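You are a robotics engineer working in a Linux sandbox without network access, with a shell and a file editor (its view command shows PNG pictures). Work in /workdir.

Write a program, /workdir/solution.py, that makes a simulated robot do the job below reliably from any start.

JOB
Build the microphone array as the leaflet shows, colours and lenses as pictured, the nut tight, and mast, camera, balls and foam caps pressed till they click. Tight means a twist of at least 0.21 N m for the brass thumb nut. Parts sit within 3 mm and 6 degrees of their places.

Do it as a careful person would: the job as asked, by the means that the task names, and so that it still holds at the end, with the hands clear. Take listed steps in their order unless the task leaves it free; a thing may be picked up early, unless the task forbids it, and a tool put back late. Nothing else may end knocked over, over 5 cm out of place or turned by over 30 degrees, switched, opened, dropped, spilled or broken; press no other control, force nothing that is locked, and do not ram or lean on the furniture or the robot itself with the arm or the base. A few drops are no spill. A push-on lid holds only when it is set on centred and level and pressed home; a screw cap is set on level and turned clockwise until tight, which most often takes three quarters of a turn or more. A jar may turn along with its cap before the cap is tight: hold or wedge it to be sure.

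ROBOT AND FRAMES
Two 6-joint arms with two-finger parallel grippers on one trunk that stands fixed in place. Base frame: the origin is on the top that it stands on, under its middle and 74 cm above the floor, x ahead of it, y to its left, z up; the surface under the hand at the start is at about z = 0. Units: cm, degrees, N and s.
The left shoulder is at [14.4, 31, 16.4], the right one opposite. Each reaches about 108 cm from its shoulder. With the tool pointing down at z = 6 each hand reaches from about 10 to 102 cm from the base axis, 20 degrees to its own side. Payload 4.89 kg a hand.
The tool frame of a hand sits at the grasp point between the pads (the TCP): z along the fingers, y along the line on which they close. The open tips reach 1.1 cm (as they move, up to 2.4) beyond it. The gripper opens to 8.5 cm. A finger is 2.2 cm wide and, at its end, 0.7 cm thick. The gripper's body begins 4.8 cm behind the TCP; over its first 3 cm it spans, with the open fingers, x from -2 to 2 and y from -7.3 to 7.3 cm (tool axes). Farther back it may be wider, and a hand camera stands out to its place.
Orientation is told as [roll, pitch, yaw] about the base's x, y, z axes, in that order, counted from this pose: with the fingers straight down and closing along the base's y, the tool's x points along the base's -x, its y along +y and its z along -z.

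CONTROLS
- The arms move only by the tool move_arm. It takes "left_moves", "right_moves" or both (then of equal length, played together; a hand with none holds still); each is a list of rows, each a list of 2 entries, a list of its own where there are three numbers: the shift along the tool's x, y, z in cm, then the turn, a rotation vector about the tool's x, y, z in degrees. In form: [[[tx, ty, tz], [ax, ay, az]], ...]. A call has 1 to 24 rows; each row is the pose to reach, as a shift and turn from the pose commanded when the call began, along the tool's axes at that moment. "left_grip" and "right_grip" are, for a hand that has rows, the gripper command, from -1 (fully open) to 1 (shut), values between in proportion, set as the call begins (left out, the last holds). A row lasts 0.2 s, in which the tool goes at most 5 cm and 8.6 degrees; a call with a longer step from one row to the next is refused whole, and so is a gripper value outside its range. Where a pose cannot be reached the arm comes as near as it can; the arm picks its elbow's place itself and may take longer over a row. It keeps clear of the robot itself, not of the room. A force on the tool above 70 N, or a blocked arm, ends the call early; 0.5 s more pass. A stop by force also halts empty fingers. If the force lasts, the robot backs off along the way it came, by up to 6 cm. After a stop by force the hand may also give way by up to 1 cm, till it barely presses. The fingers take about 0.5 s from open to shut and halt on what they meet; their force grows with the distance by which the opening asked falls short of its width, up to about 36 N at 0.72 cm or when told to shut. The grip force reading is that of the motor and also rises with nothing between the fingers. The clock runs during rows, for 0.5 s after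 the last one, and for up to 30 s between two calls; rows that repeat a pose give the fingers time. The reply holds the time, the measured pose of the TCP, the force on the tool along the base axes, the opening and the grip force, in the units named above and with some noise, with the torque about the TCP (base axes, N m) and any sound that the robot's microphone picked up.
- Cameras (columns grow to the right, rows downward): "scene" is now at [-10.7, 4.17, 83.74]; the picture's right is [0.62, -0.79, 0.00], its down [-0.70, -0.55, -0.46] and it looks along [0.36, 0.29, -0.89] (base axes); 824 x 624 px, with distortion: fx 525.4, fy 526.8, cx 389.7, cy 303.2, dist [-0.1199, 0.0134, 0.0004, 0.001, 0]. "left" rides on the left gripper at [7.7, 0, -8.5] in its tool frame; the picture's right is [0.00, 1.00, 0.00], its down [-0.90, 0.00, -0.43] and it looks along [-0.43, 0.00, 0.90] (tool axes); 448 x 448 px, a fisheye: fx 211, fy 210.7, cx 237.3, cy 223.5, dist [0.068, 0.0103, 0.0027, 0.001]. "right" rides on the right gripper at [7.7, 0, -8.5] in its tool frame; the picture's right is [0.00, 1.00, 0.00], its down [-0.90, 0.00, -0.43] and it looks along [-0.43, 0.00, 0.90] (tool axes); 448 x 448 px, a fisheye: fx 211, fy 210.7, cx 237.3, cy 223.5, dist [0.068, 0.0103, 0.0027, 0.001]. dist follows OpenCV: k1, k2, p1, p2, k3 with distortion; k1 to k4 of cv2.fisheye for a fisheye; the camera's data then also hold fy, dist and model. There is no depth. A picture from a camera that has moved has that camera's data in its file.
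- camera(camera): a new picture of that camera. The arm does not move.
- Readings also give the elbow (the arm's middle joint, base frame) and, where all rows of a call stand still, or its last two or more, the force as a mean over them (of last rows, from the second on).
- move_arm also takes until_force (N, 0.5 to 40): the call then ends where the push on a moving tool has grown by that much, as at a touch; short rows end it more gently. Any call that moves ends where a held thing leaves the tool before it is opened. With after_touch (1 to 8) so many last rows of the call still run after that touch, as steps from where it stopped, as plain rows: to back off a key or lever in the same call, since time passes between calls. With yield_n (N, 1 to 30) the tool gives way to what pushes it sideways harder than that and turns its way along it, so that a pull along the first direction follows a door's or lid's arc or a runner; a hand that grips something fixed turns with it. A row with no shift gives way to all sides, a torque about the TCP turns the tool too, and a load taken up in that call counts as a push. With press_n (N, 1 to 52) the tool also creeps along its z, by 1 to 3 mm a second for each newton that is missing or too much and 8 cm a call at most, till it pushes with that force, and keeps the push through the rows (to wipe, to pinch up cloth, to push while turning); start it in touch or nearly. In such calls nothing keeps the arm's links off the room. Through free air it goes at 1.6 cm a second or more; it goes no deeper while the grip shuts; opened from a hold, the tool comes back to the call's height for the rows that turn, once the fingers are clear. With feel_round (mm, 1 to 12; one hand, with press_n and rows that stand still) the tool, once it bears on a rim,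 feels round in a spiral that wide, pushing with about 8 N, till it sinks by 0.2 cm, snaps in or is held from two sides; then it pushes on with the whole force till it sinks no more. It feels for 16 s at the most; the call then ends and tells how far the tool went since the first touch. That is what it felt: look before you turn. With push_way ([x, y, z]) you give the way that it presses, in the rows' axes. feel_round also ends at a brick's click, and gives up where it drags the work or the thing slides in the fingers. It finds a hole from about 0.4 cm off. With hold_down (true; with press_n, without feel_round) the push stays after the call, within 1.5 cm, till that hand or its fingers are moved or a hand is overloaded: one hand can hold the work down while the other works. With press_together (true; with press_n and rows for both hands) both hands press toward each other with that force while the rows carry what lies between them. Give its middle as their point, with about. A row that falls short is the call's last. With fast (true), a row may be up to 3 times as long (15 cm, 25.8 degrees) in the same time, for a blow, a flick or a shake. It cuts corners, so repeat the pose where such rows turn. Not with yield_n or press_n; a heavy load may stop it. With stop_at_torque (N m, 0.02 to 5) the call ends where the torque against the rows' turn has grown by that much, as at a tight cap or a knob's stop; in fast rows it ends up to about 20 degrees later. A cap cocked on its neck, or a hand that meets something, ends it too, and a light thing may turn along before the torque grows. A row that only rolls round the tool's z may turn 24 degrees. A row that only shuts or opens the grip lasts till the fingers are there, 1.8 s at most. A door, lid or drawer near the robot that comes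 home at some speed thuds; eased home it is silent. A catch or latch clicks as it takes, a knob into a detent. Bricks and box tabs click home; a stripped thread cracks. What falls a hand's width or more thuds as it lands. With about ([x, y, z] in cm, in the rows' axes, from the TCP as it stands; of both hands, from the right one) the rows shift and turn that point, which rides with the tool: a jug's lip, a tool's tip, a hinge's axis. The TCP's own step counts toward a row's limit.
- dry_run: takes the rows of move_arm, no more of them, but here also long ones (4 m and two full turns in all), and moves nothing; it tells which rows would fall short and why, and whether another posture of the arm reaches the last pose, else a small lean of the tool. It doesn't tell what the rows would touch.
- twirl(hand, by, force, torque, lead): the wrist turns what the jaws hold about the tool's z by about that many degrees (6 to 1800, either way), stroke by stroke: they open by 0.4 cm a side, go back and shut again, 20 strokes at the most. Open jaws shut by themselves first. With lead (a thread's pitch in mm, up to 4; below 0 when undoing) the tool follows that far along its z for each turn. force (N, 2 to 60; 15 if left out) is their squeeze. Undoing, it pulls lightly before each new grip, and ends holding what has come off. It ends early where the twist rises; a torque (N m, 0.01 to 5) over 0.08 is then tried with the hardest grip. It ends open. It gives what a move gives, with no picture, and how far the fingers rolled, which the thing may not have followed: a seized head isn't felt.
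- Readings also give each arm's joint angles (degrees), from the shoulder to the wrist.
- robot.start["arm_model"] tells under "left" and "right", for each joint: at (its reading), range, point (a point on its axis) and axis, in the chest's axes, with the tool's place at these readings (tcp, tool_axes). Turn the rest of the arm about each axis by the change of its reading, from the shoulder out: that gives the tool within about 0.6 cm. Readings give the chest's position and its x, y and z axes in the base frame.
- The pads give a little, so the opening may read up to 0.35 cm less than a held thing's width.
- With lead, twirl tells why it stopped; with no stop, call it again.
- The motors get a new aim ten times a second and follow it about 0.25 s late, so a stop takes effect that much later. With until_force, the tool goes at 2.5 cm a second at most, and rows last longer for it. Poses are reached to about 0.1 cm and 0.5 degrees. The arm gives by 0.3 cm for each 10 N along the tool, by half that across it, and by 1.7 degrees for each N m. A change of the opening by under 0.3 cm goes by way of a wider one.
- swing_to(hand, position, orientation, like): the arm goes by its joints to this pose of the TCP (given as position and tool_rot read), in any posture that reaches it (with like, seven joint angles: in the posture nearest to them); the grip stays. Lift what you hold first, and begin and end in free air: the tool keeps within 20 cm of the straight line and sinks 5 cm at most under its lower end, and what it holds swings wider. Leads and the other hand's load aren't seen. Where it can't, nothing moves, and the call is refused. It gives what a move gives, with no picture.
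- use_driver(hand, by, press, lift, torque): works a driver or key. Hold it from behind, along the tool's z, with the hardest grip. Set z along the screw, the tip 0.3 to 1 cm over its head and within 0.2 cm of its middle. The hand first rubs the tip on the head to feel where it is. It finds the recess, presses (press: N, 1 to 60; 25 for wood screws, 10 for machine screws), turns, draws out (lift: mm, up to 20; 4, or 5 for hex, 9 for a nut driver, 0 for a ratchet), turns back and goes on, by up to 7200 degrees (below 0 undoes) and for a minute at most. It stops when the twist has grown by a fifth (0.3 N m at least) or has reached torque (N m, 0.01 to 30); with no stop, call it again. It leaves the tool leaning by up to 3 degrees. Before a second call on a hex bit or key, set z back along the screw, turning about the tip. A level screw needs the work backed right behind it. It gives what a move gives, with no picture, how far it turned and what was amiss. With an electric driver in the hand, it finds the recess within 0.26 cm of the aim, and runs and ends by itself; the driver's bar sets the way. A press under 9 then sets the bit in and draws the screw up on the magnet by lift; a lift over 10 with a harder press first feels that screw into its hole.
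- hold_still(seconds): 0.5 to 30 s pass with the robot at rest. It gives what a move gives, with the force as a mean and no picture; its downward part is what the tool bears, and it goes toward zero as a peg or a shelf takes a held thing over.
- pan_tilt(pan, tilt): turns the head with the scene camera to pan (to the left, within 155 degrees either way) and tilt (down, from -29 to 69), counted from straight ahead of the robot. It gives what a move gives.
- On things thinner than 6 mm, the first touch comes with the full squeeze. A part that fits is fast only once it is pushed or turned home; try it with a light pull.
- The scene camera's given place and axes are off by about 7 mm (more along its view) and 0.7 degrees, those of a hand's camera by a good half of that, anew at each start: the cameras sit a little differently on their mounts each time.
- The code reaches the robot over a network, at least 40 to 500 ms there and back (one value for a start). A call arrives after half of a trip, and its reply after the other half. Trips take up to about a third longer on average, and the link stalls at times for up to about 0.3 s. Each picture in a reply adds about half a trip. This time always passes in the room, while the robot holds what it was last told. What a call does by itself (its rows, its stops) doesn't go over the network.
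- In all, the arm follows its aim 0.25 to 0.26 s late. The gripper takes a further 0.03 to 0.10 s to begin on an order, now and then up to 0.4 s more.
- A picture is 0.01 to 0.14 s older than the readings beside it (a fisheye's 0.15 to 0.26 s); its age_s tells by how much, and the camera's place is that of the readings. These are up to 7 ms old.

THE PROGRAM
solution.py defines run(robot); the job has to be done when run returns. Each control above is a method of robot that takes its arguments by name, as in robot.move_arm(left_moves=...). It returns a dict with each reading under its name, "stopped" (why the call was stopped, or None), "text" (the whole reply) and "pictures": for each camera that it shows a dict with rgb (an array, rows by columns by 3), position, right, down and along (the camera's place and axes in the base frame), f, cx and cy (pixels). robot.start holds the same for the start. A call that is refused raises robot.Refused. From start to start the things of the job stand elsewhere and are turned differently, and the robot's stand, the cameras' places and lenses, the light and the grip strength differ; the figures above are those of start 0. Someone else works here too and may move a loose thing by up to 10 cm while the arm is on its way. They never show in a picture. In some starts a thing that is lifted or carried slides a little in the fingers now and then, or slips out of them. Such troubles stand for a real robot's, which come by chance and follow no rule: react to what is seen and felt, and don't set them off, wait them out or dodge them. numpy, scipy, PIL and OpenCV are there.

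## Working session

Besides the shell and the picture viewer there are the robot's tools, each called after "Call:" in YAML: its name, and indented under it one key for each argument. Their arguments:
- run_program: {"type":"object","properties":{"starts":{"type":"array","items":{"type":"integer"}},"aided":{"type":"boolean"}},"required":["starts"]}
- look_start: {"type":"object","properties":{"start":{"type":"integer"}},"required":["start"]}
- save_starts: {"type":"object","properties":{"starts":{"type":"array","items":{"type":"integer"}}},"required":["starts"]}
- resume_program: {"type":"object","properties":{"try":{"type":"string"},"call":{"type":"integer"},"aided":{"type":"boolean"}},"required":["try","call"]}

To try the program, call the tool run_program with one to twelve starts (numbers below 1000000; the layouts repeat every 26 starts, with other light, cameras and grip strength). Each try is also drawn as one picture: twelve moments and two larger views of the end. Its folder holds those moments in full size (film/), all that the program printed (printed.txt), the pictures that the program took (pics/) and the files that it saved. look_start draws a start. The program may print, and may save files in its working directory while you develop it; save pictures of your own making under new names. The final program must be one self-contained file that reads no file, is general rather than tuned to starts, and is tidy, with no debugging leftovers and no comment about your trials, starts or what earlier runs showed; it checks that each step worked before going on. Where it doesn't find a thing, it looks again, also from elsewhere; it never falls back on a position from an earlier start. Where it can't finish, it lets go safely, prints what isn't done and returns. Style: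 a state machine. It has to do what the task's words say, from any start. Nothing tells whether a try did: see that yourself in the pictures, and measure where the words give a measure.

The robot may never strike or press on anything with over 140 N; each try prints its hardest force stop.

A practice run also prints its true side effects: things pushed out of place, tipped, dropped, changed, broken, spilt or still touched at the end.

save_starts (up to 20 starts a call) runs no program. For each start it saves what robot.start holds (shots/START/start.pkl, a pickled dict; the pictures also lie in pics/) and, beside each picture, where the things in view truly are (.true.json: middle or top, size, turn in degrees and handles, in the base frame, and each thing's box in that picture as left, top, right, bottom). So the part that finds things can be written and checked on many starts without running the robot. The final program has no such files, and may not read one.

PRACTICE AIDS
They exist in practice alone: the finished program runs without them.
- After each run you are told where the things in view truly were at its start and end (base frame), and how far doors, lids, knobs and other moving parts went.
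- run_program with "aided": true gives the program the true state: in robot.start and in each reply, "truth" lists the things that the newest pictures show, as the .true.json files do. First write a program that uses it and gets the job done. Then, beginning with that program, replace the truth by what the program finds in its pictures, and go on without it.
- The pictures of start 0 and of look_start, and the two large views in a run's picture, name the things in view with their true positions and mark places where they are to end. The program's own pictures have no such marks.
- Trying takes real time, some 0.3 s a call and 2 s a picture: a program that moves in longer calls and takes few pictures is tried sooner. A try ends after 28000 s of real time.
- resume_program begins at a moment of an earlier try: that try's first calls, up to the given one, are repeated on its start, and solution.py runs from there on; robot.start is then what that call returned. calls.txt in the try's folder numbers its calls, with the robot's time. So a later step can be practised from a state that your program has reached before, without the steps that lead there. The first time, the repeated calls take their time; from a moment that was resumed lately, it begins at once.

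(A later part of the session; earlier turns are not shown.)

```bash
cd /workdir && cat src/00_head.py src/10_vision.py
```

```text
"""Builds the microphone array of the leaflet with two arms and their hand cameras."""

import dataclasses
import functools
import itertools

import cv2
import numpy as np
from scipy import ndimage, optimize
from scipy.spatial.transform import Rotation

# ---------------------------------------------------------------- poses

DOWN = np.diag([-1.0, 1.0, -1.0])
UP = np.array([0.0, 0.0, 1.0])


def turn(vector):
    """Rotation matrix of a rotation vector in degrees."""
    return Rotation.from_rotvec(vector, degrees=True).as_matrix()


def wrap(angle, period=360.0):
    return (angle + period / 2) % period - period / 2


def heading(angle):
    return np.array([np.cos(np.radians(angle)), np.sin(np.radians(angle)), 0.0])


def bearing(vector):
    return np.degrees(np.arctan2(vector[1], vector[0]))


def unit(vectors):
    return vectors / (np.linalg.norm(vectors, axis=-1, keepdims=True) + 1e-12)


class Pose:
    """A place in cm and a rotation matrix; a * b chains two poses."""

    def __init__(self, place=(0, 0, 0), axes=None):
        self.p = np.array(place, float)
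        self.R = np.eye(3) if axes is None else np.array(axes, float)

    def __mul__(self, other):
        return Pose(self.p + self.R @ other.p, self.R @ other.R)

    def inverse(self):
        return Pose(-self.R.T @ self.p, self.R.T)

    def apply(self, points):
        return np.asarray(points, float) @ self.R.T + self.p

    def shifted(self, shift):
        return Pose(self.p + shift, self.R)

    def nudged(self, change):
        """Shifted by change[:3] and turned about its own place by change[3:], in outer axes."""
        return Pose(self.p + change[:3], turn(change[3:]) @ self.R)

    def gap(self, other):
        """The change that nudges this pose onto the other."""
        return np.r_[other.p - self.p, Rotation.from_matrix(other.R @ self.R.T).as_rotvec(degrees=True)]

    @property
    def yaw(self):
        return np.degrees(np.arctan2(-self.R[0, 1], self.R[1, 1]))

    @property
    def tilt(self):
        return np.degrees(np.arccos(np.clip(self.R[2, 2], -1, 1)))


def standing(place, yaw=0.0):
    """Pose of an upright thing."""
    return Pose(place, turn([0, 0, yaw]))


def pointing_down(place, yaw=0.0, lean=0.0):
    """Pose of a tool with its fingers down; a positive lean, about the closing line, raises the camera's side."""
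    return Pose(place, turn([0, 0, yaw]) @ turn([0, lean, 0]) @ DOWN)


def circle(radius, height, count=8, at=(0, 0)):
    return np.array([radius * heading(angle) + [*at, height] for angle in np.arange(count) * 360 / count])


def lattice(xs, ys, zs):
    return np.array(list(itertools.product(xs, ys, zs)), float)


def around(corners, step):
    """Points at most a step apart along a closed polygon."""
    sides = zip(corners, np.roll(corners, -1, axis=0))
    return np.concatenate([np.linspace(a, b, 1 + int(np.linalg.norm(b - a) / step), endpoint=False) for a, b in sides])


# ---------------------------------------------------------------- solids


@dataclasses.dataclass
class Block:
    """Room that something takes up: a box, widened by a radius across its z axis."""

    pose: Pose
    half: tuple
    radius: float = 0.0

    def placed(self, pose):
        return Block(pose * self.pose, self.half, self.radius)


class Box:
    """A box between two heights, turned about the vertical."""

    def __init__(self, length, width, low, high, at=(0, 0), yaw=0.0):
        self.pose = standing((at[0], at[1], (low + high) / 2), yaw)
        self.half = np.array([length, width, high - low]) / 2
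        self.blocks = [Block(self.pose, self.half)]

    def holds(self, points, margin=0.0):
        return (np.abs((points - self.pose.p) @ self.pose.R) < self.half + margin).all(-1)

    def creases(self, spacing):
        points, tangents = [], []
        for axis in range(3):
            count = max(2, int(round(2 * self.half[axis] / spacing)))
            for signs in itertools.product((-1, 1), repeat=2):
                line = np.tile(np.insert(np.array(signs, float), axis, 0), (count, 1))
                line[:, axis] = (np.arange(count) + 0.5) / count * 1.8 - 0.9
                points.append(self.pose.apply(line * self.half))
                tangents.append(np.tile(self.pose.R[:, axis], (count, 1)))
        return np.concatenate(points), np.concatenate(tangents)

    def limbs(self, eye, spacing):
        return np.zeros((0, 3)), np.zeros((0, 3))


class RoundedBox(Box):
    """An unturned box whose edges are rounded, so that only its outline shows."""

    def __init__(self, length, width, low, high, rounding):
        super().__init__(length, width, low, high)
        self.rounding, self.core = rounding, self.half - rounding

    def holds(self, points, margin=0.0):
        beyond = np.maximum(np.abs(points - self.pose.p) - self.core, 0)
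        return np.linalg.norm(beyond, axis=-1) < self.rounding + margin

    def creases(self, spacing):
        return np.zeros((0, 3)), np.zeros((0, 3))

    def limbs(self, eye, spacing):
        points, tangents = super().creases(spacing)
        spine = np.clip(points - self.pose.p, -self.core, self.core)
        outward = np.sign(spine) * (1 - np.abs(tangents))
        normals = unit(np.cross(tangents, eye - points))
        normals *= np.sign((normals * outward).sum(1, keepdims=True))
        grazed = (normals * outward > -0.05).all(1)
        return (self.pose.p + spine + self.rounding * normals)[grazed], tangents[grazed]


class Lathe:
    """A solid of revolution from its (radius, height) corners, lowest first."""

    def __init__(self, corners, at=(0, 0)):
        self.radii, heights = np.array(corners, float).T
        self.heights = heights + 1e-4 * np.arange(len(heights))
        self.middle = np.array([at[0], at[1], 0.0])
        self.blocks = [
            Block(Pose([*at, (low + high) / 2]), (0, 0, (high - low) / 2), max(first, second))
            for (first, low), (second, high) in zip(corners, corners[1:])
            if high > low
        ]

    def holds(self, points, margin=0.0):
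        x, y, z = np.moveaxis(points - self.middle, -1, 0)
        within = (z > self.heights[0] - margin) & (z < self.heights[-1] + margin)
        return within & (np.hypot(x, y) < np.interp(z, self.heights, self.radii) + margin)

    def creases(self, spacing):
        points, tangents = [], []
        for radius, height in zip(self.radii, self.heights):
            count = max(10, int(round(2 * np.pi * radius / spacing)))
            angle = (np.arange(count) + 0.5) * 2 * np.pi / count
            points.append(np.c_[radius * np.cos(angle), radius * np.sin(angle), np.full(count, height)])
            tangents.append(np.c_[-np.sin(angle), np.cos(angle), np.zeros(count)])
        return np.concatenate(points) + self.middle, np.concatenate(tangents)

    def limbs(self, eye, spacing):
        x, y, z = eye - self.middle
        points, tangents = [np.zeros((0, 3))], [np.zeros((0, 3))]
        for r0, r1, h0, h1 in zip(self.radii, self.radii[1:], self.heights, self.heights[1:]):
            if h1 - h0 < 0.05:
                continue
            cosine = (r0 + (r1 - r0) / (h1 - h0) * (z - h0)) / (np.hypot(x, y) + 1e-9)
            if abs(cosine) >= 1:
                continue
            count = max(1, int(round((h1 - h0) / spacing)))
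            for angle in np.arctan2(y, x) + np.array([-1, 1]) * np.arccos(cosine):
                low, high = (np.array([r * np.cos(angle), r * np.sin(angle), h]) for r, h in ((r0, h0), (r1, h1)))
                points.append(low + np.outer((np.arange(count) + 0.5) / count, high - low))
                tangents.append(np.tile(unit(high - low), (count, 1)))
        return np.concatenate(points) + self.middle, np.concatenate(tangents)


class Sphere:
    def __init__(self, radius, height):
        self.radius, self.middle = radius, np.array([0.0, 0.0, height])
        self.blocks = [Block(Pose(self.middle), (0, 0, radius), radius)]

    def holds(self, points, margin=0.0):
        return np.linalg.norm(points - self.middle, axis=-1) < self.radius + margin

    def creases(self, spacing):
        return np.zeros((0, 3)), np.zeros((0, 3))

    def limbs(self, eye, spacing):
        way = eye - self.middle
        sine = self.radius / np.linalg.norm(way)
        first = unit(np.cross(way, [0.3, 0.5, 0.1]))
        second = np.cross(unit(way), first)
        angle = np.arange(0, 2 * np.pi, spacing / self.radius)[:, None]
        ring = np.cos(angle) * first + np.sin(angle) * second
        points = self.middle + self.radius * (sine * unit(way) + np.sqrt(1 - sine**2) * ring)
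        return points, np.cross(unit(way), ring)


def rod(diameter, low, high, at=(0, 0)):
    return Lathe([(diameter / 2, low), (diameter / 2, high)], at)


class Shape:
    """Solids less holes, with the edges that an eye can see of them."""

    def __init__(self, solids, holes=(), spacing=0.2):
        self.solids, self.holes, self.spacing = solids, holes, spacing
        self.blocks = [block for solid in solids for block in solid.blocks]
        lines = [piece.creases(spacing) for piece in (*solids, *holes)]
        points, tangents = (np.concatenate(part) for part in zip(*lines))
        outlines = [solid.limbs(eye, spacing)[0] for solid in solids for eye in 50 * np.eye(3)]
        self.hull = np.concatenate([points, *outlines])
        self.reach = np.linalg.norm(np.ptp(self.hull, axis=0))
        self.middle = (self.hull.min(0) + self.hull.max(0)) / 2
        first = unit(np.cross(tangents, [0.13, 0.29, 0.95]))
        second = np.cross(tangents, first)
        angle = np.linspace(0, 2 * np.pi, 24, endpoint=False)[:, None, None]
        filled = self.holds(points + 0.04 * (np.cos(angle) * first + np.sin(angle) * second)).mean(0)
        self.sharp = (filled > 0.1) & (filled < 0.9) & (np.abs(filled - 0.5) > 0.03)
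        self.points, self.tangents = points, tangents

    def holds(self, points, margin=0.0):
        inside = np.zeros(points.shape[:-1], bool)
        for solid in self.solids:
            inside |= solid.holds(points, margin)
        for hole in self.holes:
            inside &= ~hole.holds(points, -margin + 1e-3)
        return inside

    def hides(self, points, eye, margin=-0.02):
        """Whether the shape lies between each point and the eye."""
        steps = np.geomspace(0.06, self.reach, 36)[:, None, None]
        return self.holds(points + steps * unit(eye - points), margin).any(0)

    def edges(self, eye):
        lines = [(self.points[self.sharp], self.tangents[self.sharp])]
        lines += [solid.limbs(eye, self.spacing) for solid in self.solids]
        points, tangents = (np.concatenate(part) for part in zip(*lines))
        seen = ~self.hides(points, eye) & (np.abs((tangents * unit(eye - points)).sum(1)) < 0.97)
        return points[seen], tangents[seen]


# ---------------------------------------------------------------- the gripper and its camera

FULL_OPENING = 8.5
LENS = np.array([7.7, 0.0, -8.5])


def tip_reach(opening):
    """How far the fingertips stand beyond the TCP."""
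    return np.sqrt(5.75**2 - (opening / 2 - 0.56) ** 2) - 3.3


def finger_blocks(opening):
    """Corners of convex blocks that enclose the fingers and their links, in the tool frame."""
    inner, tip = opening / 2, tip_reach(opening)
    blocks = []
    for side in (-1, 1):
        for half, outline in (
            (1.1, [(inner, tip), (inner + 0.7, tip), (inner + 1.3, tip - 3.3), (inner, tip - 3.8)]),
            (1.4, [(inner, tip - 3.6), (inner + 1.3, tip - 3.2), (inner + 3.2, tip - 4.8), (inner + 3.2, tip - 5.6)]),
            (2.0, [(inner, tip - 4.2), (inner + 1.3, tip - 4.2), (0.6, -8.0), (2.0, -8.0)]),
            (1.4, [(inner + 2.0, tip - 5.0), (inner + 3.2, tip - 5.0), (7.0, -8.8), (5.0, -8.8)]),
        ):
            blocks.append(np.array([(x, side * y, z) for x in (-half, half) for y, z in outline]))
    return blocks


class View:
    """A picture of a hand camera, with the camera's pose corrected by its measured mounting."""

    def __init__(self, picture, mounting, tool, opening):
        self.picture, self.opening = picture, opening
        axes = np.stack([picture["right"], picture["down"], picture["along"]], 1)
        self.told = Pose(picture["position"], Rotation.from_matrix(axes).as_matrix())
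        self.tool = tool
        self.focal = np.array([picture["f"], picture["fy"]])
        self.centre = np.array([picture["cx"], picture["cy"]])
        self.bend = np.r_[1.0, picture["dist"]][::-1]
        self.rgb = cv2.GaussianBlur(np.asarray(picture["rgb"], np.float32), (0, 0), 0.7)
        self.remount(mounting)

    def remount(self, mounting):
        self.camera = self.told * Pose().nudged(mounting)
        self.eye = self.camera.p
        self.__dict__.pop("clear", None)

    def project(self, points):
        local = (np.asarray(points, float) - self.eye) @ self.camera.R
        off_axis = np.hypot(local[..., 0], local[..., 1]) + 1e-9
        angle = np.arctan2(off_axis, local[..., 2])
        scale = angle * np.polyval(self.bend, angle**2) / off_axis
        return local[..., :2] * scale[..., None] * self.focal + self.centre

    def rays(self, pixels):
        offset = (np.asarray(pixels, float) - self.centre) / self.focal
        bent = np.linalg.norm(offset, axis=-1, keepdims=True) + 1e-9
        angles = np.linspace(0, 1.6, 400)
        angle = np.interp(bent, angles * np.polyval(self.bend, angles**2), angles)
        return np.concatenate([offset / bent * np.sin(angle), np.cos(angle)], -1) @ self.camera.R.T

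    def on_plane(self, pixels, height=0.0):
        rays = self.rays(pixels)
        return self.eye + rays * (height - self.eye[2]) / np.minimum(rays[..., 2:], -1e-3)

    @staticmethod
    def sample(image, pixels):
        """Values of an image at a two-dimensional array of pixels; zero outside of it."""
        return cv2.remap(image, pixels.astype(np.float32), None, cv2.INTER_LINEAR)

    def clear(self):
        """One where the picture shows the room, zero on the gripper and outside the lens."""
        mask = np.zeros(self.rgb.shape[:2], np.uint8)
        cv2.circle(mask, tuple(int(c) for c in self.centre), int(1.12 * self.focal[0]), 1, -1)
        mask[int(self.project(self.tool.apply([2.0, 0, -5.2]))[1]) :] = 0
        for block in finger_blocks(self.opening):
            between = (block[:, None] + block[None]).reshape(-1, 3) / 2
            outline = cv2.convexHull(self.project(self.tool.apply(between)).round().astype(np.int32))
            cv2.fillConvexPoly(mask, outline, 0)
        return cv2.erode(mask, np.ones((5, 5), np.uint8), borderValue=0).astype(np.float32)

    def tones(self):
        return Tones(self)

    def sees(self, points):
        return self.sample(self.clear, self.project(points)[None])[0] > 0.9


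def ramp(value, low, high):
    return np.clip((value - low) / (high - low), 0, 1).astype(np.float32)


class Tones:
    """For each pixel, how much it looks like the table or like one of the parts' colours.

    Colours are counted from the table's own, which takes out the camera's cast and exposure.
    """

    def __init__(self, view):
        logs = np.log(view.rgb + 6)
        light = logs.mean(-1)
        warm, green = logs[..., 0] - logs[..., 2], logs[..., 1] - (logs[..., 0] + logs[..., 2]) / 2
        usable = view.clear > 0
        table = usable & (warm > 0.25) & (warm < 1.1) & (light > np.percentile(light[usable], 95) - 0.7)
        if table.sum() < 500:
            table = usable
        light, warm, green = (x - np.median(x[table]) for x in (light, warm, green))
        self.light = light
        self.wood = ramp(np.maximum(np.abs(warm - 0.03) / 0.27, np.abs(green) / 0.12), 1.2, 0.8) * ramp(light, -0.9, -0.7)
        self.grey = ramp(np.maximum(np.abs(warm + 0.52) / 0.25, np.abs(green + 0.09) / 0.11), 1.2, 0.8)
        self.pale = self.grey * ramp(light, -0.45, -0.2)
        self.dark = self.grey * ramp(light, -0.2, -0.4)
        self.black = self.grey * ramp(light, -0.7, -0.9)
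        self.red = ramp(green, -0.14, -0.22) * ramp(warm, -0.15, 0.05)
        self.yellow = ramp(green, 0.09, 0.16) * ramp(warm, 0.12, 0.28)
        self.green = ramp(green, 0.08, 0.2) * ramp(warm, 0.0, -0.15)
        self.blue = ramp(warm, -0.68, -0.85)


# ---------------------------------------------------------------- fitting shapes to pictures

SLIDE, SLIDE_TURN, ANY_WAY = (0, 1), (0, 1, 5), (0, 1, 2, 3, 4, 5)
PROBE_STEP = 0.5


class Probes:
    """Contrast across a shape's edges in one view, and how each edge moves with the shape."""

    def __init__(self, view, shape, pose, span, screens=()):
        points, tangents = shape.edges(pose.inverse().apply(view.eye))
        points, tangents = pose.apply(points), tangents @ pose.R.T
        seen = view.sees(points) if len(points) else np.zeros(0, bool)
        for screen, place in screens:
            seen &= ~screen.hides(place.inverse().apply(points), place.inverse().apply(view.eye), 0.08)
        self.points, tangents = points[seen], tangents[seen]
        self.offsets = np.arange(-span, span + 0.01, PROBE_STEP)
        self.pixels = view.project(self.points)
        along = unit(view.project(self.points + 0.01 * tangents) - self.pixels)
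        self.normals = along[:, ::-1] * [1, -1]
        moved = view.project(self.points + 0.01 * np.eye(3)[:, None]) - self.pixels
        by_shift = (moved * self.normals).sum(-1).T / 0.01
        self.rates = np.c_[by_shift, np.radians(np.cross(self.points - pose.p, by_shift))]
        self.contrast = np.zeros((0, len(self.offsets)))
        if len(self.points):
            stations = np.arange(-span - PROBE_STEP, span + PROBE_STEP + 0.01, PROBE_STEP)
            line = self.pixels[:, None] + stations[:, None] * self.normals[:, None]
            colour = np.sqrt(sum(view.sample(view.rgb, line + s * along[:, None]) for s in (-1, 0, 1)) / 3 + 60)
            self.contrast = np.linalg.norm(colour[:, 2:] - colour[:, :-2], axis=-1) / (2 * PROBE_STEP)
            self.contrast *= view.sample(view.clear, line[:, 1:-1]) > 0.5

    def peaks(self):
        """Offset in pixels and strength of the edge nearest to each probe's middle."""
        level = self.contrast
        crest = (level[:, 1:-1] >= level[:, :-2]) & (level[:, 1:-1] > level[:, 2:])
        merit = crest * level[:, 1:-1] * np.exp(-((self.offsets[1:-1] / self.offsets[-1] * 1.5) ** 2))
        rows, best = np.arange(len(level)), merit.argmax(1) + 1
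        before, top, after = (level[rows, best + step] for step in (-1, 0, 1))
        fine = np.clip(0.5 * (after - before) / np.maximum(2 * top - before - after, 1e-6), -0.5, 0.5)
        return self.offsets[best] + fine * PROBE_STEP, top * (merit.max(1) > 0)


@dataclasses.dataclass
class Fit:
    pose: Pose
    support: float
    count: int


def fit_shape(views, shape, pose, free, search=0.6, swing=0.0, screens=(), basis=None):
    """Move a shape until its edges lie on those in the views.

    free lists the shifts (0 to 2) and turns (3 to 5) that may change, counted along basis.
    The first search covers that many cm and degrees. support is the share of edges that were met.
    """
    ways = np.kron(np.eye(2), np.eye(3) if basis is None else basis)[:, list(free)]
    if search:
        nearest = min(np.linalg.norm(view.eye - pose.p) for view in views)
        span = np.ceil(min(30, 240 * (1.5 * search + np.radians(swing) * shape.reach / 2) / nearest))
        probes = [Probes(view, shape, pose, span, screens) for view in views]
        contrast = np.concatenate([probe.contrast for probe in probes])
        if len(contrast) < 8:
            return Fit(pose, 0.0, 0)
        contrast = ndimage.gaussian_filter1d(np.tanh(contrast / 0.8), 1.0, axis=1)
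        rates = np.concatenate([probe.rates for probe in probes]) @ ways
        limits = [search if index < 3 else swing for index in free]
        levels = max(3, min(25, int(6000 ** (1 / max(1, np.count_nonzero(limits))))) | 1)
        grid = np.array(list(itertools.product(*(np.linspace(-1, 1, levels) * l if l else [0] for l in limits))))
        pick = np.arange(0, len(rates), 1 + len(rates) // 500)
        column = np.clip(np.rint((grid @ rates[pick].T + span) / PROBE_STEP), 0, contrast.shape[1] - 1).astype(int)
        pose = pose.nudged(ways @ grid[contrast[pick, column].sum(1).argmax()])
    support, count = 0.0, 0
    for span, scatter in ((3.5, 1.5), (2.5, 0.9), (2.0, 0.7), (2.0, 0.7)):
        probes = [Probes(view, shape, pose, span, screens) for view in views]
        count = sum(len(probe.points) for probe in probes)
        if count < 8:
            return Fit(pose, 0.0, count)
        offsets, strength = (np.concatenate(part) for part in zip(*(p.peaks() for p in probes if len(p.points))))
        rates = np.concatenate([probe.rates for probe in probes]) @ ways
        stiffness = np.diag([4.0 if index < 3 else 0.02 for index in free])
        change = np.zeros(len(free))
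        for _ in range(5):
            miss = offsets - rates @ change
            weight = np.tanh(strength / 0.6) ** 2 / (1 + (miss / scatter) ** 2) ** 2
            change = np.linalg.solve((rates.T * weight) @ rates + stiffness, (rates.T * weight) @ offsets)
        pose = pose.nudged(ways @ change)
        support = float(np.mean((strength > 0.15) & (np.abs(miss) < 1.0)))
    return Fit(pose, support, count)
```

```bash
cd /workdir && cat src/20_calib.py src/30_shapes.py src/32_kinds.py src/35_scene.py
```

```text
# ---------------------------------------------------------------- calibrating a hand camera on the table's grain


def grid_points(corner, shape, cell, height=0.0):
    """Points of a level grid whose rows run along x and whose columns run along y."""
    x, y = np.meshgrid(np.arange(shape[0]), np.arange(shape[1]), indexing="ij")
    return np.stack([corner[0] + x * cell, corner[1] + y * cell, np.full(x.shape, height)], -1)


def grain_matches(views, span):
    """Pairs of pixels, in two views each, that show the same patch of the table."""
    cell, half = 0.125, 18
    eyes = np.array([view.eye[:2] for view in views])
    corner = eyes.min(0) - 14
    points = grid_points(corner, ((np.ptp(eyes, axis=0) + 28) / cell).astype(int), cell)
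    maps = []
    for view in views:
        pixels = view.project(points)
        grey = np.log(view.sample(view.rgb, pixels)[..., 1:].sum(-1) + 10)
        grain = cv2.GaussianBlur(grey, (0, 0), 0.8) - cv2.GaussianBlur(grey, (0, 0), 5)
        bare = (view.sample(view.tones.wood * view.clear, pixels) > 0.5).astype(np.uint8)
        bare &= np.linalg.norm(points[..., :2] - view.eye[:2], axis=-1) < 1.1 * view.eye[2]
        maps.append((grain, cv2.erode(bare, np.ones((2 * half + 7,) * 2, np.uint8), borderValue=0)))
    matches, wide = [], half + span
    for first, second in itertools.combinations(range(len(views)), 2):
        shared = (maps[first][1] & maps[second][1])[wide:-wide:half, wide:-wide:half]
        spots = np.argwhere(shared) * half + wide
        for row, col in spots[:: 1 + len(spots) // 60]:
            patch = maps[first][0][row - half : row + half + 1, col - half : col + half + 1]
            area = maps[second][0][row - wide : row + wide + 1, col - wide : col + wide + 1]
            likeness = cv2.matchTemplate(area, patch, cv2.TM_CCOEFF_NORMED)
            peak = np.array(np.unravel_index(likeness.argmax(), likeness.shape))
            if likeness.max() < 0.55 or peak.min() < 1 or peak.max() > 2 * span - 1:
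                continue
            c = likeness[peak[0] - 1 : peak[0] + 2, peak[1] - 1 : peak[1] + 2].astype(float)
            skew = (c[0, 2] + c[2, 0] - c[0, 0] - c[2, 2]) / 4
            curve = np.array([[2 * c[1, 1] - c[0, 1] - c[2, 1], skew], [skew, 2 * c[1, 1] - c[1, 0] - c[1, 2]]])
            if np.linalg.det(curve) < 1e-9:
                continue
            fine = np.linalg.solve(curve, [c[2, 1] - c[0, 1], c[1, 2] - c[1, 0]]) / 2
            if np.abs(fine).max() < 1.5:
                spot = points[row, col]
                twin = spot + np.r_[(peak - span + fine) * cell, 0]
                trust = np.linalg.cholesky(curve / np.trace(curve)).T
                matches.append(((first, second), (views[first].project(spot), views[second].project(twin)), trust))
    return matches


def calibrate(views, mounting):
    """The mounting error under which the table looks the same in all views, and the misfit left in cm."""
    misfit = np.inf
    for span, scatter in ((13, 0.08), (6, 0.03), (3, 0.02)):
        for view in views:
            view.remount(mounting)
        matches = grain_matches(views, span)
        if len(matches) < 40:
            return mounting, np.inf
        which, pixels, trust = (np.array(part) for part in zip(*matches))
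        local = views[0].rays(pixels) @ views[0].camera.R

        def misses(guess):
            cameras = [view.told * Pose().nudged(guess) for view in views]
            eyes = np.array([camera.p for camera in cameras])[which]
            rays = np.einsum("nkij,nkj->nki", np.array([camera.R for camera in cameras])[which], local)
            spots = eyes[..., :2] - rays[..., :2] * eyes[..., 2:] / rays[..., 2:]
            return np.r_[np.einsum("nij,nj->ni", trust, spots[:, 0] - spots[:, 1]).ravel(), 0.01 * guess]

        solved = optimize.least_squares(misses, mounting, loss="cauchy", f_scale=scatter)
        mounting, misfit = solved.x, float(np.median(np.linalg.norm(solved.fun[:-6].reshape(-1, 2), axis=1)))
    for view in views:
        view.remount(mounting)
    return mounting, misfit


# ---------------------------------------------------------------- the kit

PLATE_TOP = 1.2
POSTS = (((-6.0, 0.0), 3.2), ((6.0, 0.0), 4.6), ((0.0, 6.0), 6.0))
SHOE = (0.0, -5.55)
RINGS = {"red": (-6.58, -6.58), "yellow": (6.58, -6.58), "green": (6.58, 6.58), "blue": (-6.58, 6.58)}

BASE = Shape(
    [
        Box(15, 15, 0, PLATE_TOP),
        Box(3.2, 3.2, PLATE_TOP, 3.4),
        Box(4.0, 2.2, PLATE_TOP, 1.65, SHOE),
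        Box(1.55, 0.9, 1.65, 2.4, SHOE),
        *(rod(1.0, PLATE_TOP, top, at) for at, top in POSTS),
        *(rod(0.4, top, top + 0.65, at) for at, top in POSTS),
    ],
    [Box(2.2, 2.2, PLATE_TOP, 3.4)],
    spacing=0.3,
)
CAMERA = Shape([Box(3.2, 2.1, 0, 0.7), RoundedBox(4.75, 2.2, 0.85, 3.4, 0.25), Box(4.15, 0.2, 1.1, 3.1, (0, -1.03))])
BALL = Shape([rod(1.3, 0, 1.1), Sphere(0.95, 1.75)], spacing=0.12)
MAST = Shape([Box(2, 2, 0, 8.45), Box(1.42, 1.42, 8.45, 9.15), rod(0.76, 9.15, 10.55)])
CROSS = Shape(
    [Box(4.2, 4.2, 0, 0.8), *(Box(16, 1.8, 0, 0.8, yaw=yaw) for yaw in (-45, 45))]
    + [rod(3.34, 0, 0.8, at) for at in RINGS.values()],
    [Box(1.5, 1.5, 0, 0.8)] + [rod(2.3, 0, 0.8, at) for at in RINGS.values()],
    spacing=0.3,
)
NUT = Shape([Lathe([(0.95, 0), (0.95, 0.55), (1.47, 0.55), (1.47, 1.5)])], [rod(1.1, 0, 1.5)], spacing=0.15)
MOUNT = Shape([Lathe([(1.0, 0), (1.11, 0.2), (1.11, 0.9), (1.5, 0.9), (1.5, 1.8)])], [rod(1.48, 0, 1.8)], spacing=0.15)
MIC_HEAD = Shape([Lathe([(1.09, 2.9), (1.09, 4.2), (0.69, 4.2), (0.69, 6.2)])], spacing=0.15)
MIC = Shape([rod(1.38, 0, 2.9), *MIC_HEAD.solids], spacing=0.15)
CAP = Shape([rod(2.82, 0, 2.33), Sphere(1.42, 2.33)], spacing=0.15)


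@dataclasses.dataclass(eq=False)
class Kind:
    """A sort of thing: how it looks and how it is gripped.

    marks pairs a tone with points of the thing that show it. period is the turn after which it
    looks the same, 0 if it is round. The fingers close on the point at the height pinch on its
    axis, and their tips go depth beyond that point.
    """

    name: str
    shape: Shape
    marks: list
    count: int = 1
    period: float = 0.0
    pinch: float = 0.0
    depth: float = 0.0
    width: float = 0.0
    foot: float = 0.0

    @property
    def tone(self):
        return self.marks[0][0]

    @property
    def free(self):
        """The ways in which a fit may move it while it stands."""
        return SLIDE_TURN if self.period else SLIDE

    def resting(self, tilt=(0, 0, 0)):
        """The pose in which it stands or lies with its middle over the origin."""
        if not any(tilt):
            return Pose([0, 0, self.foot])
        axes = turn(tilt)
        return Pose([*(-axes @ self.shape.middle)[:2], -(self.shape.hull @ axes.T)[:, 2].min()], axes)


def microphone(colour):
    marks = [(colour, circle(0.9, 3.6)), (colour, circle(0.9, 3.2)), ("grey", circle(0.3, 6.1, 4))]
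    return Kind(f"{colour} microphone", MIC, marks, pinch=3.7, depth=0.5, width=2.2, foot=RACK_FLOOR)


RACK_FLOOR, RACK_TOP = 0.6, 3.5
PLATE_RIM = around(lattice((-6.8, 6.8), (-6.8, 6.8), (PLATE_TOP,))[[0, 1, 3, 2]], 2.5)
KIT = {
    kind.name: kind
    for kind in (
        Kind("base", BASE, [("dark", PLATE_RIM), ("pale", lattice((-1.4, 1.4), (-6.1, -5), (1.65,)))], 1, 360, 2.2, 0.8, 8.1),
        Kind(
            "cross",
            CROSS,
            [("pale", np.concatenate([circle(1.4, 0.8, 4, at) for at in ((0, 0), *RINGS.values())]))]
            + [(colour, np.outer((0.45, 0.55, 0.65), [*at, 0]) + 0.8 * UP) for colour, at in RINGS.items()],
            period=360,
            pinch=0.7,
            depth=0.55,
            width=4.66,
        ),
        Kind("camera", CAMERA, [("grey", lattice((-1.9, -0.7, 0.7, 1.9), (-0.6, 0.6), (3.0,)))], 1, 180, 2.1, 1.0, 4.78),
        Kind("mast", MAST, [("grey", circle(0.65, 8.6))], 1, 90, 7.0, 1.5, 2.03),
        Kind("nut", NUT, [("yellow", circle(1.05, 1.3))], 1, 0, 1.05, 0.55, 2.92),
        Kind("ball", BALL, [("pale", circle(0.45, 1.8, 6))], 3, 0, 1.75, 0.75, 1.8),
        Kind("mount", MOUNT, [("dark", circle(1.1, 1.6))], 4, 0, 1.35, 0.3, 2.95),
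        Kind("cap", CAP, [("black", np.r_[circle(0.95, 1.2), circle(0.95, 2.5)])], 4, 0, 1.6, 0.8, 2.9),
        *(microphone(colour) for colour in RINGS),
    )
}


@dataclasses.dataclass
class Step:
    """Where a part goes: seat counts from the part named frame, and it is aimed by the part named guide.

    The part meets its neighbour at the height entry over its seat.
    """

    name: str
    frame: str
    seat: Pose
    guide: str
    entry: float
    clicks: bool = False


CROSS_HEIGHT, THREAD = 9.7, 0.75
STEPS = (
    Step("base", "station", Pose(), "", 0.0),
    Step("camera", "base", Pose([*SHOE, 1.7]), "base", 0.75, clicks=True),
    *(Step("ball", "base", Pose([*at, top]), "base", 0.65, clicks=True) for at, top in POSTS),
    Step("mast", "base", Pose([0, 0, PLATE_TOP]), "base", 2.2, clicks=True),
    Step("cross", "base", Pose([0, 0, CROSS_HEIGHT]), "mast", 2.05),
    Step("nut", "cross", Pose([0, 0, 0.8 + THREAD]), "cross", 0.5),
    *(Step("mount", "cross", Pose([*at, 0]), "cross", 0.8) for at in RINGS.values()),
    *(Step(f"{colour} microphone", "cross", Pose([*at, -1.0]), "cross", 2.8) for colour, at in RINGS.items()),
    *(Step("cap", "cross", Pose([*at, 3.2]), "cross", 2.0, clicks=True) for at in RINGS.values()),
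)


# ---------------------------------------------------------------- finding things

WORK_AREA = np.array([[-6.0, -30.0], [64.0, 98.0]])
FAR = 4.0


class Chart:
    """What several views show on level planes, in a grid over the table below their cameras."""

    def __init__(self, views, cell=0.3):
        self.views, self.cell = views, cell
        eyes = np.array([view.eye for view in views])
        self.spans = np.stack([eyes[:, :2] - 1.2 * eyes[:, 2:], eyes[:, :2] + 1.2 * eyes[:, 2:]], 1)
        self.corner = self.spans.min((0, 1))
        self.size = tuple(np.ceil(np.ptp(self.spans, axis=(0, 1)) / cell).astype(int) + 1)
        self.layers = {}

    def layer(self, tone, height):
        """The share of views that see a tone at each point of a plane; steep and near views count most."""
        key = tone, round(height / 0.4) * 0.4
        if key not in self.layers:
            total, weights = np.zeros(self.size, np.float32), np.full(self.size, 1e-6, np.float32)
            for view, span in zip(self.views, self.spans):
                low, high = ((span - self.corner) / self.cell).astype(int)
                points = grid_points(self.corner + low * self.cell, high - low, self.cell, key[1])
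                pixels, window = view.project(points), np.s_[low[0] : high[0], low[1] : high[1]]
                weight = view.sample(view.clear, pixels) * unit(view.eye - points)[..., 2] ** 6 / view.eye[2] ** 2
                total[window] += weight * view.sample(getattr(view.tones, tone), pixels)
                weights[window] += weight
            self.layers[key] = total / weights
        return self.layers[key]

    def peaks(self, terms, yaws, least, apart):
        """Upright poses, best first, at which the weighted tones at the terms' points add up to the least score."""
        pad = 2 + int(max(np.hypot(*points[:, :2].T).max() for _, _, points in terms) / self.cell)
        padded = functools.cache(lambda tone, height: np.pad(self.layer(tone, height), pad))
        best, turned = np.full(self.size, -np.inf, np.float32), np.zeros(self.size)
        for yaw in yaws:
            score = np.zeros(self.size, np.float32)
            for weight, tone, points in terms:
                steps = np.rint(standing((0, 0, 0), yaw).apply(points)[:, :2] / self.cell).astype(int) + pad
                for (row, col), height in zip(steps, points[:, 2].round(1)):
                    shifted = padded(tone, height)[row : row + self.size[0], col : col + self.size[1]]
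                    score += np.float32(weight / len(points)) * shifted
            score = cv2.GaussianBlur(score, (0, 0), 0.8)
            turned[score > best] = yaw
            best = np.maximum(best, score)
        tops = np.argwhere((best > least) & (best == ndimage.maximum_filter(best, int(2 * apart / self.cell))))
        found = [(best[r, c], standing([*(self.corner + self.cell * np.array([r, c])), 0], turned[r, c])) for r, c in tops]
        return sorted(found, key=lambda peak: -peak[0])


@dataclasses.dataclass(eq=False)
class Part:
    """One thing of the kit; its state is loose, held or fitted."""

    kind: Kind
    pose: Pose
    state: str = "loose"

    @property
    def middle(self):
        return self.pose.apply(self.kind.shape.middle)

    @property
    def marks(self):
        return self.pose.apply(self.kind.marks[0][1])

    @property
    def blocks(self):
        return [block.placed(self.pose) for block in self.kind.shape.blocks]

    @property
    def top(self):
        return self.pose.apply(self.kind.shape.hull)[:, 2].max()


def tone_share(views, tone, points, least=0.6):
    """How much the points show a tone in the views that see enough of them, or None if no view does."""
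    shares = []
    for view in views:
        seen = view.sees(points)
        if seen.mean() > least:
            shares.append(view.sample(getattr(view.tones, tone), view.project(points[seen])[None]).mean())
    return float(np.mean(shares)) if shares else None


def best_views(views, points, count=4):
    """The nearest views that show some of the points."""
    showing = [view for view in views if view.sees(points).mean() > 0.3]
    return sorted(showing, key=lambda view: np.linalg.norm(view.eye - points.mean(0)))[:count]


def sightings(chart, kind, rest, room):
    """Parts of a kind that the chart shows in a resting pose where there is room, with the merit of each."""
    marks = [(tone, rest.apply(points)) for tone, points in kind.marks]
    grown = (rest.apply(kind.shape.hull)[:, None] + circle(0.65, 0, 12)).reshape(-1, 3)
    outline = around(cv2.convexHull(grown[:, :2].astype(np.float32))[:, 0], 0.1)
    outline = outline[np.linspace(0, len(outline), 20, endpoint=False).astype(int)]
    outline = np.c_[outline, np.full(len(outline), marks[0][1][:, 2].mean() - 0.3)]
    terms = [(1 / len(marks), tone, points) for tone, points in marks] + [(-1, kind.tone, outline)]
    period = kind.period if rest.tilt < 1 else 360
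    step = min(15, 70 / kind.shape.reach)
    swing = 0 if not period else 45 if period == 90 else step
    peaks = chart.peaks(terms, np.arange(0, period or 1, step), 0.45, 1.2)
    peaks = (peak for peak in peaks if in_work_area(peak[1].p) and room.admits(Part(kind, peak[1] * rest)))
    found = []
    for score, place in itertools.islice(peaks, 2 * kind.count + 4):
        part = Part(kind, place * rest)
        views = best_views(chart.views, part.marks)
        if (tone_share(views, "wood", place.apply(outline), 0.3) or 0) > 0.35:
            fit = fit_shape(views, kind.shape, part.pose, SLIDE_TURN if period else SLIDE, 0.5, swing)
            if fit.support > 0.45 and score * fit.support > 0.28:
                found.append((score * fit.support, Part(kind, fit.pose)))
    return found


def in_work_area(point):
    return bool(np.all((point[:2] > WORK_AREA[0]) & (point[:2] < WORK_AREA[1])))


class Room:
    """Blocks that things and hands have to keep clear of."""

    def __init__(self, blocks):
        self.places = np.array([block.pose.p for block in blocks])
        self.axes = np.array([block.pose.R for block in blocks])
        self.halves = np.array([block.half for block in blocks], float)
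        self.radii = np.array([block.radius for block in blocks])
        self.bounds = np.linalg.norm(self.halves, axis=1) + self.radii

    def gaps(self, points, radii=0.0):
        """The distance from each block to the nearest of the balls, counted up to FAR."""
        middle = points.mean(0)
        spread = (np.linalg.norm(points - middle, axis=1) + radii).max()
        near = np.linalg.norm(self.places - middle, axis=1) < self.bounds + spread + FAR
        local = (points - self.places[near, None]) @ self.axes[near]
        x, y, z = np.moveaxis(np.abs(local) - self.halves[near, None], -1, 0)
        across = corner_distance(x, y) - self.radii[near, None]
        gaps = np.full(len(near), FAR)
        gaps[near] = np.minimum((corner_distance(across, z) - radii).min(1), FAR)
        return gaps

    def admits(self, part):
        return self.gaps(part.middle[None]).min() > 0.4


def corner_distance(first, second):
    return np.hypot(np.maximum(first, 0), np.maximum(second, 0)) + np.minimum(np.maximum(first, second), 0)


def column(place, radius, height):
    return Block(Pose([*place[:2], height / 2]), (0, 0, height / 2), radius)


class Scene:
    """What is known of the things on the table."""

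    def __init__(self, pillars):
        self.pillars, self.parts, self.leaflet, self.rack, self.free_table = pillars, [], [], [], None

    def named(self, name, state):
        return [part for part in self.parts if part.kind.name == name and part.state == state]

    def lacking(self):
        return [kind for kind in KIT.values() if sum(part.kind is kind for part in self.parts) < kind.count]

    def blocks(self, without=None):
        placed = [part for part in self.parts if part is not without and part.state != "held"]
        return self.leaflet + self.rack + [block for part in placed for block in part.blocks]

    def taken(self):
        """The room in which no further part can lie."""
        return Room(self.pillars + self.leaflet + [b for part in self.parts if part.state != "held" for b in part.blocks])

    def find_leaflet(self, views):
        """Find the leaflet by its lower and side edges and block the room that it and its stand take up."""
        lean, along = Pose(axes=turn([0, 28, 0])), np.linspace(-20, 20, 11)
        terms = [
            (1.0, "grey", lean.apply(np.r_[lattice((0,), along, (0.8,)), lattice((0,), (-20.2, 20.2), (3, 6, 9, 12))])),
            (0.5, "wood", lattice((-1.2,), along, (0,))),
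            (0.5, "wood", lean.apply(lattice((0,), (-22.5, 22.5), (0, 3, 6)))),
        ]
        peaks = Chart(views, 0.5).peaks(terms, np.arange(-60, 61, 2), 1.55, 10)
        if peaks:
            sheet, stand = Block(lean * Pose([3.2, 0, 15]), (3.5, 21.3, 15)), Block(Pose([16, 0, 8]), (7, 21.3, 8))
            self.leaflet = [block.placed(peaks[0][1]) for block in (sheet, stand)]
        return bool(peaks)

    def chart_table(self, views):
        """Note, for a grid of spots, how far the bare table reaches round each."""
        chart = Chart(views, 0.5)
        spots, bare = grid_points(chart.corner, chart.size, chart.cell), chart.layer("wood", 0) > 0.6
        for part in self.parts:
            bare |= np.linalg.norm(spots - part.pose.p, axis=-1) < part.kind.shape.reach / 2 + 1.5
        reach = ndimage.distance_transform_edt(np.pad(bare, 1))[1:-1, 1:-1] * chart.cell
        self.free_table = spots[::4, ::4].reshape(-1, 3), reach[::4, ::4].ravel()

    def review(self, views):
        """Forget the loose parts that the views show to be gone, and look in them for all that are lacking."""
        for part in [part for part in self.parts if part.state == "loose"]:
            steep = [view for view in views if unit(view.eye - part.middle)[2] > 0.72]
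            share = tone_share(steep, part.kind.tone, part.marks)
            if share is not None and share < 0.2 and tone_share(steep, "wood", part.marks) > 0.6:
                self.parts.remove(part)
        if not self.lacking():
            return
        chart = Chart(views)
        for kinds in ([KIT["base"]], [KIT["cross"]], KIT.values()):
            room = self.taken()
            found = [s for kind in kinds if kind in self.lacking() for s in sightings(chart, kind, kind.resting(), room)]
            for _, part in sorted(found, key=lambda sighting: -sighting[0]):
                if part.kind in self.lacking() and self.taken().admits(part):
                    self.parts.append(part)
        self.place_rack()

    def place_rack(self):
        """Block the room of the rack, which runs along the microphones that stand in it."""
        feet = [part.pose.p for part in self.parts if part.state == "loose" and 0 < part.pose.p[2] == part.kind.foot]
        along = bearing(max((a - b for a in feet for b in feet), key=np.linalg.norm, default=UP))
        for foot in feet:
            if not any(np.linalg.norm((block.pose.p - foot)[:2]) < 1 for block in self.rack):
                self.rack.append(Block(standing([*foot[:2], RACK_TOP / 2], along), (2.9, 2.3, RACK_TOP / 2)))
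```

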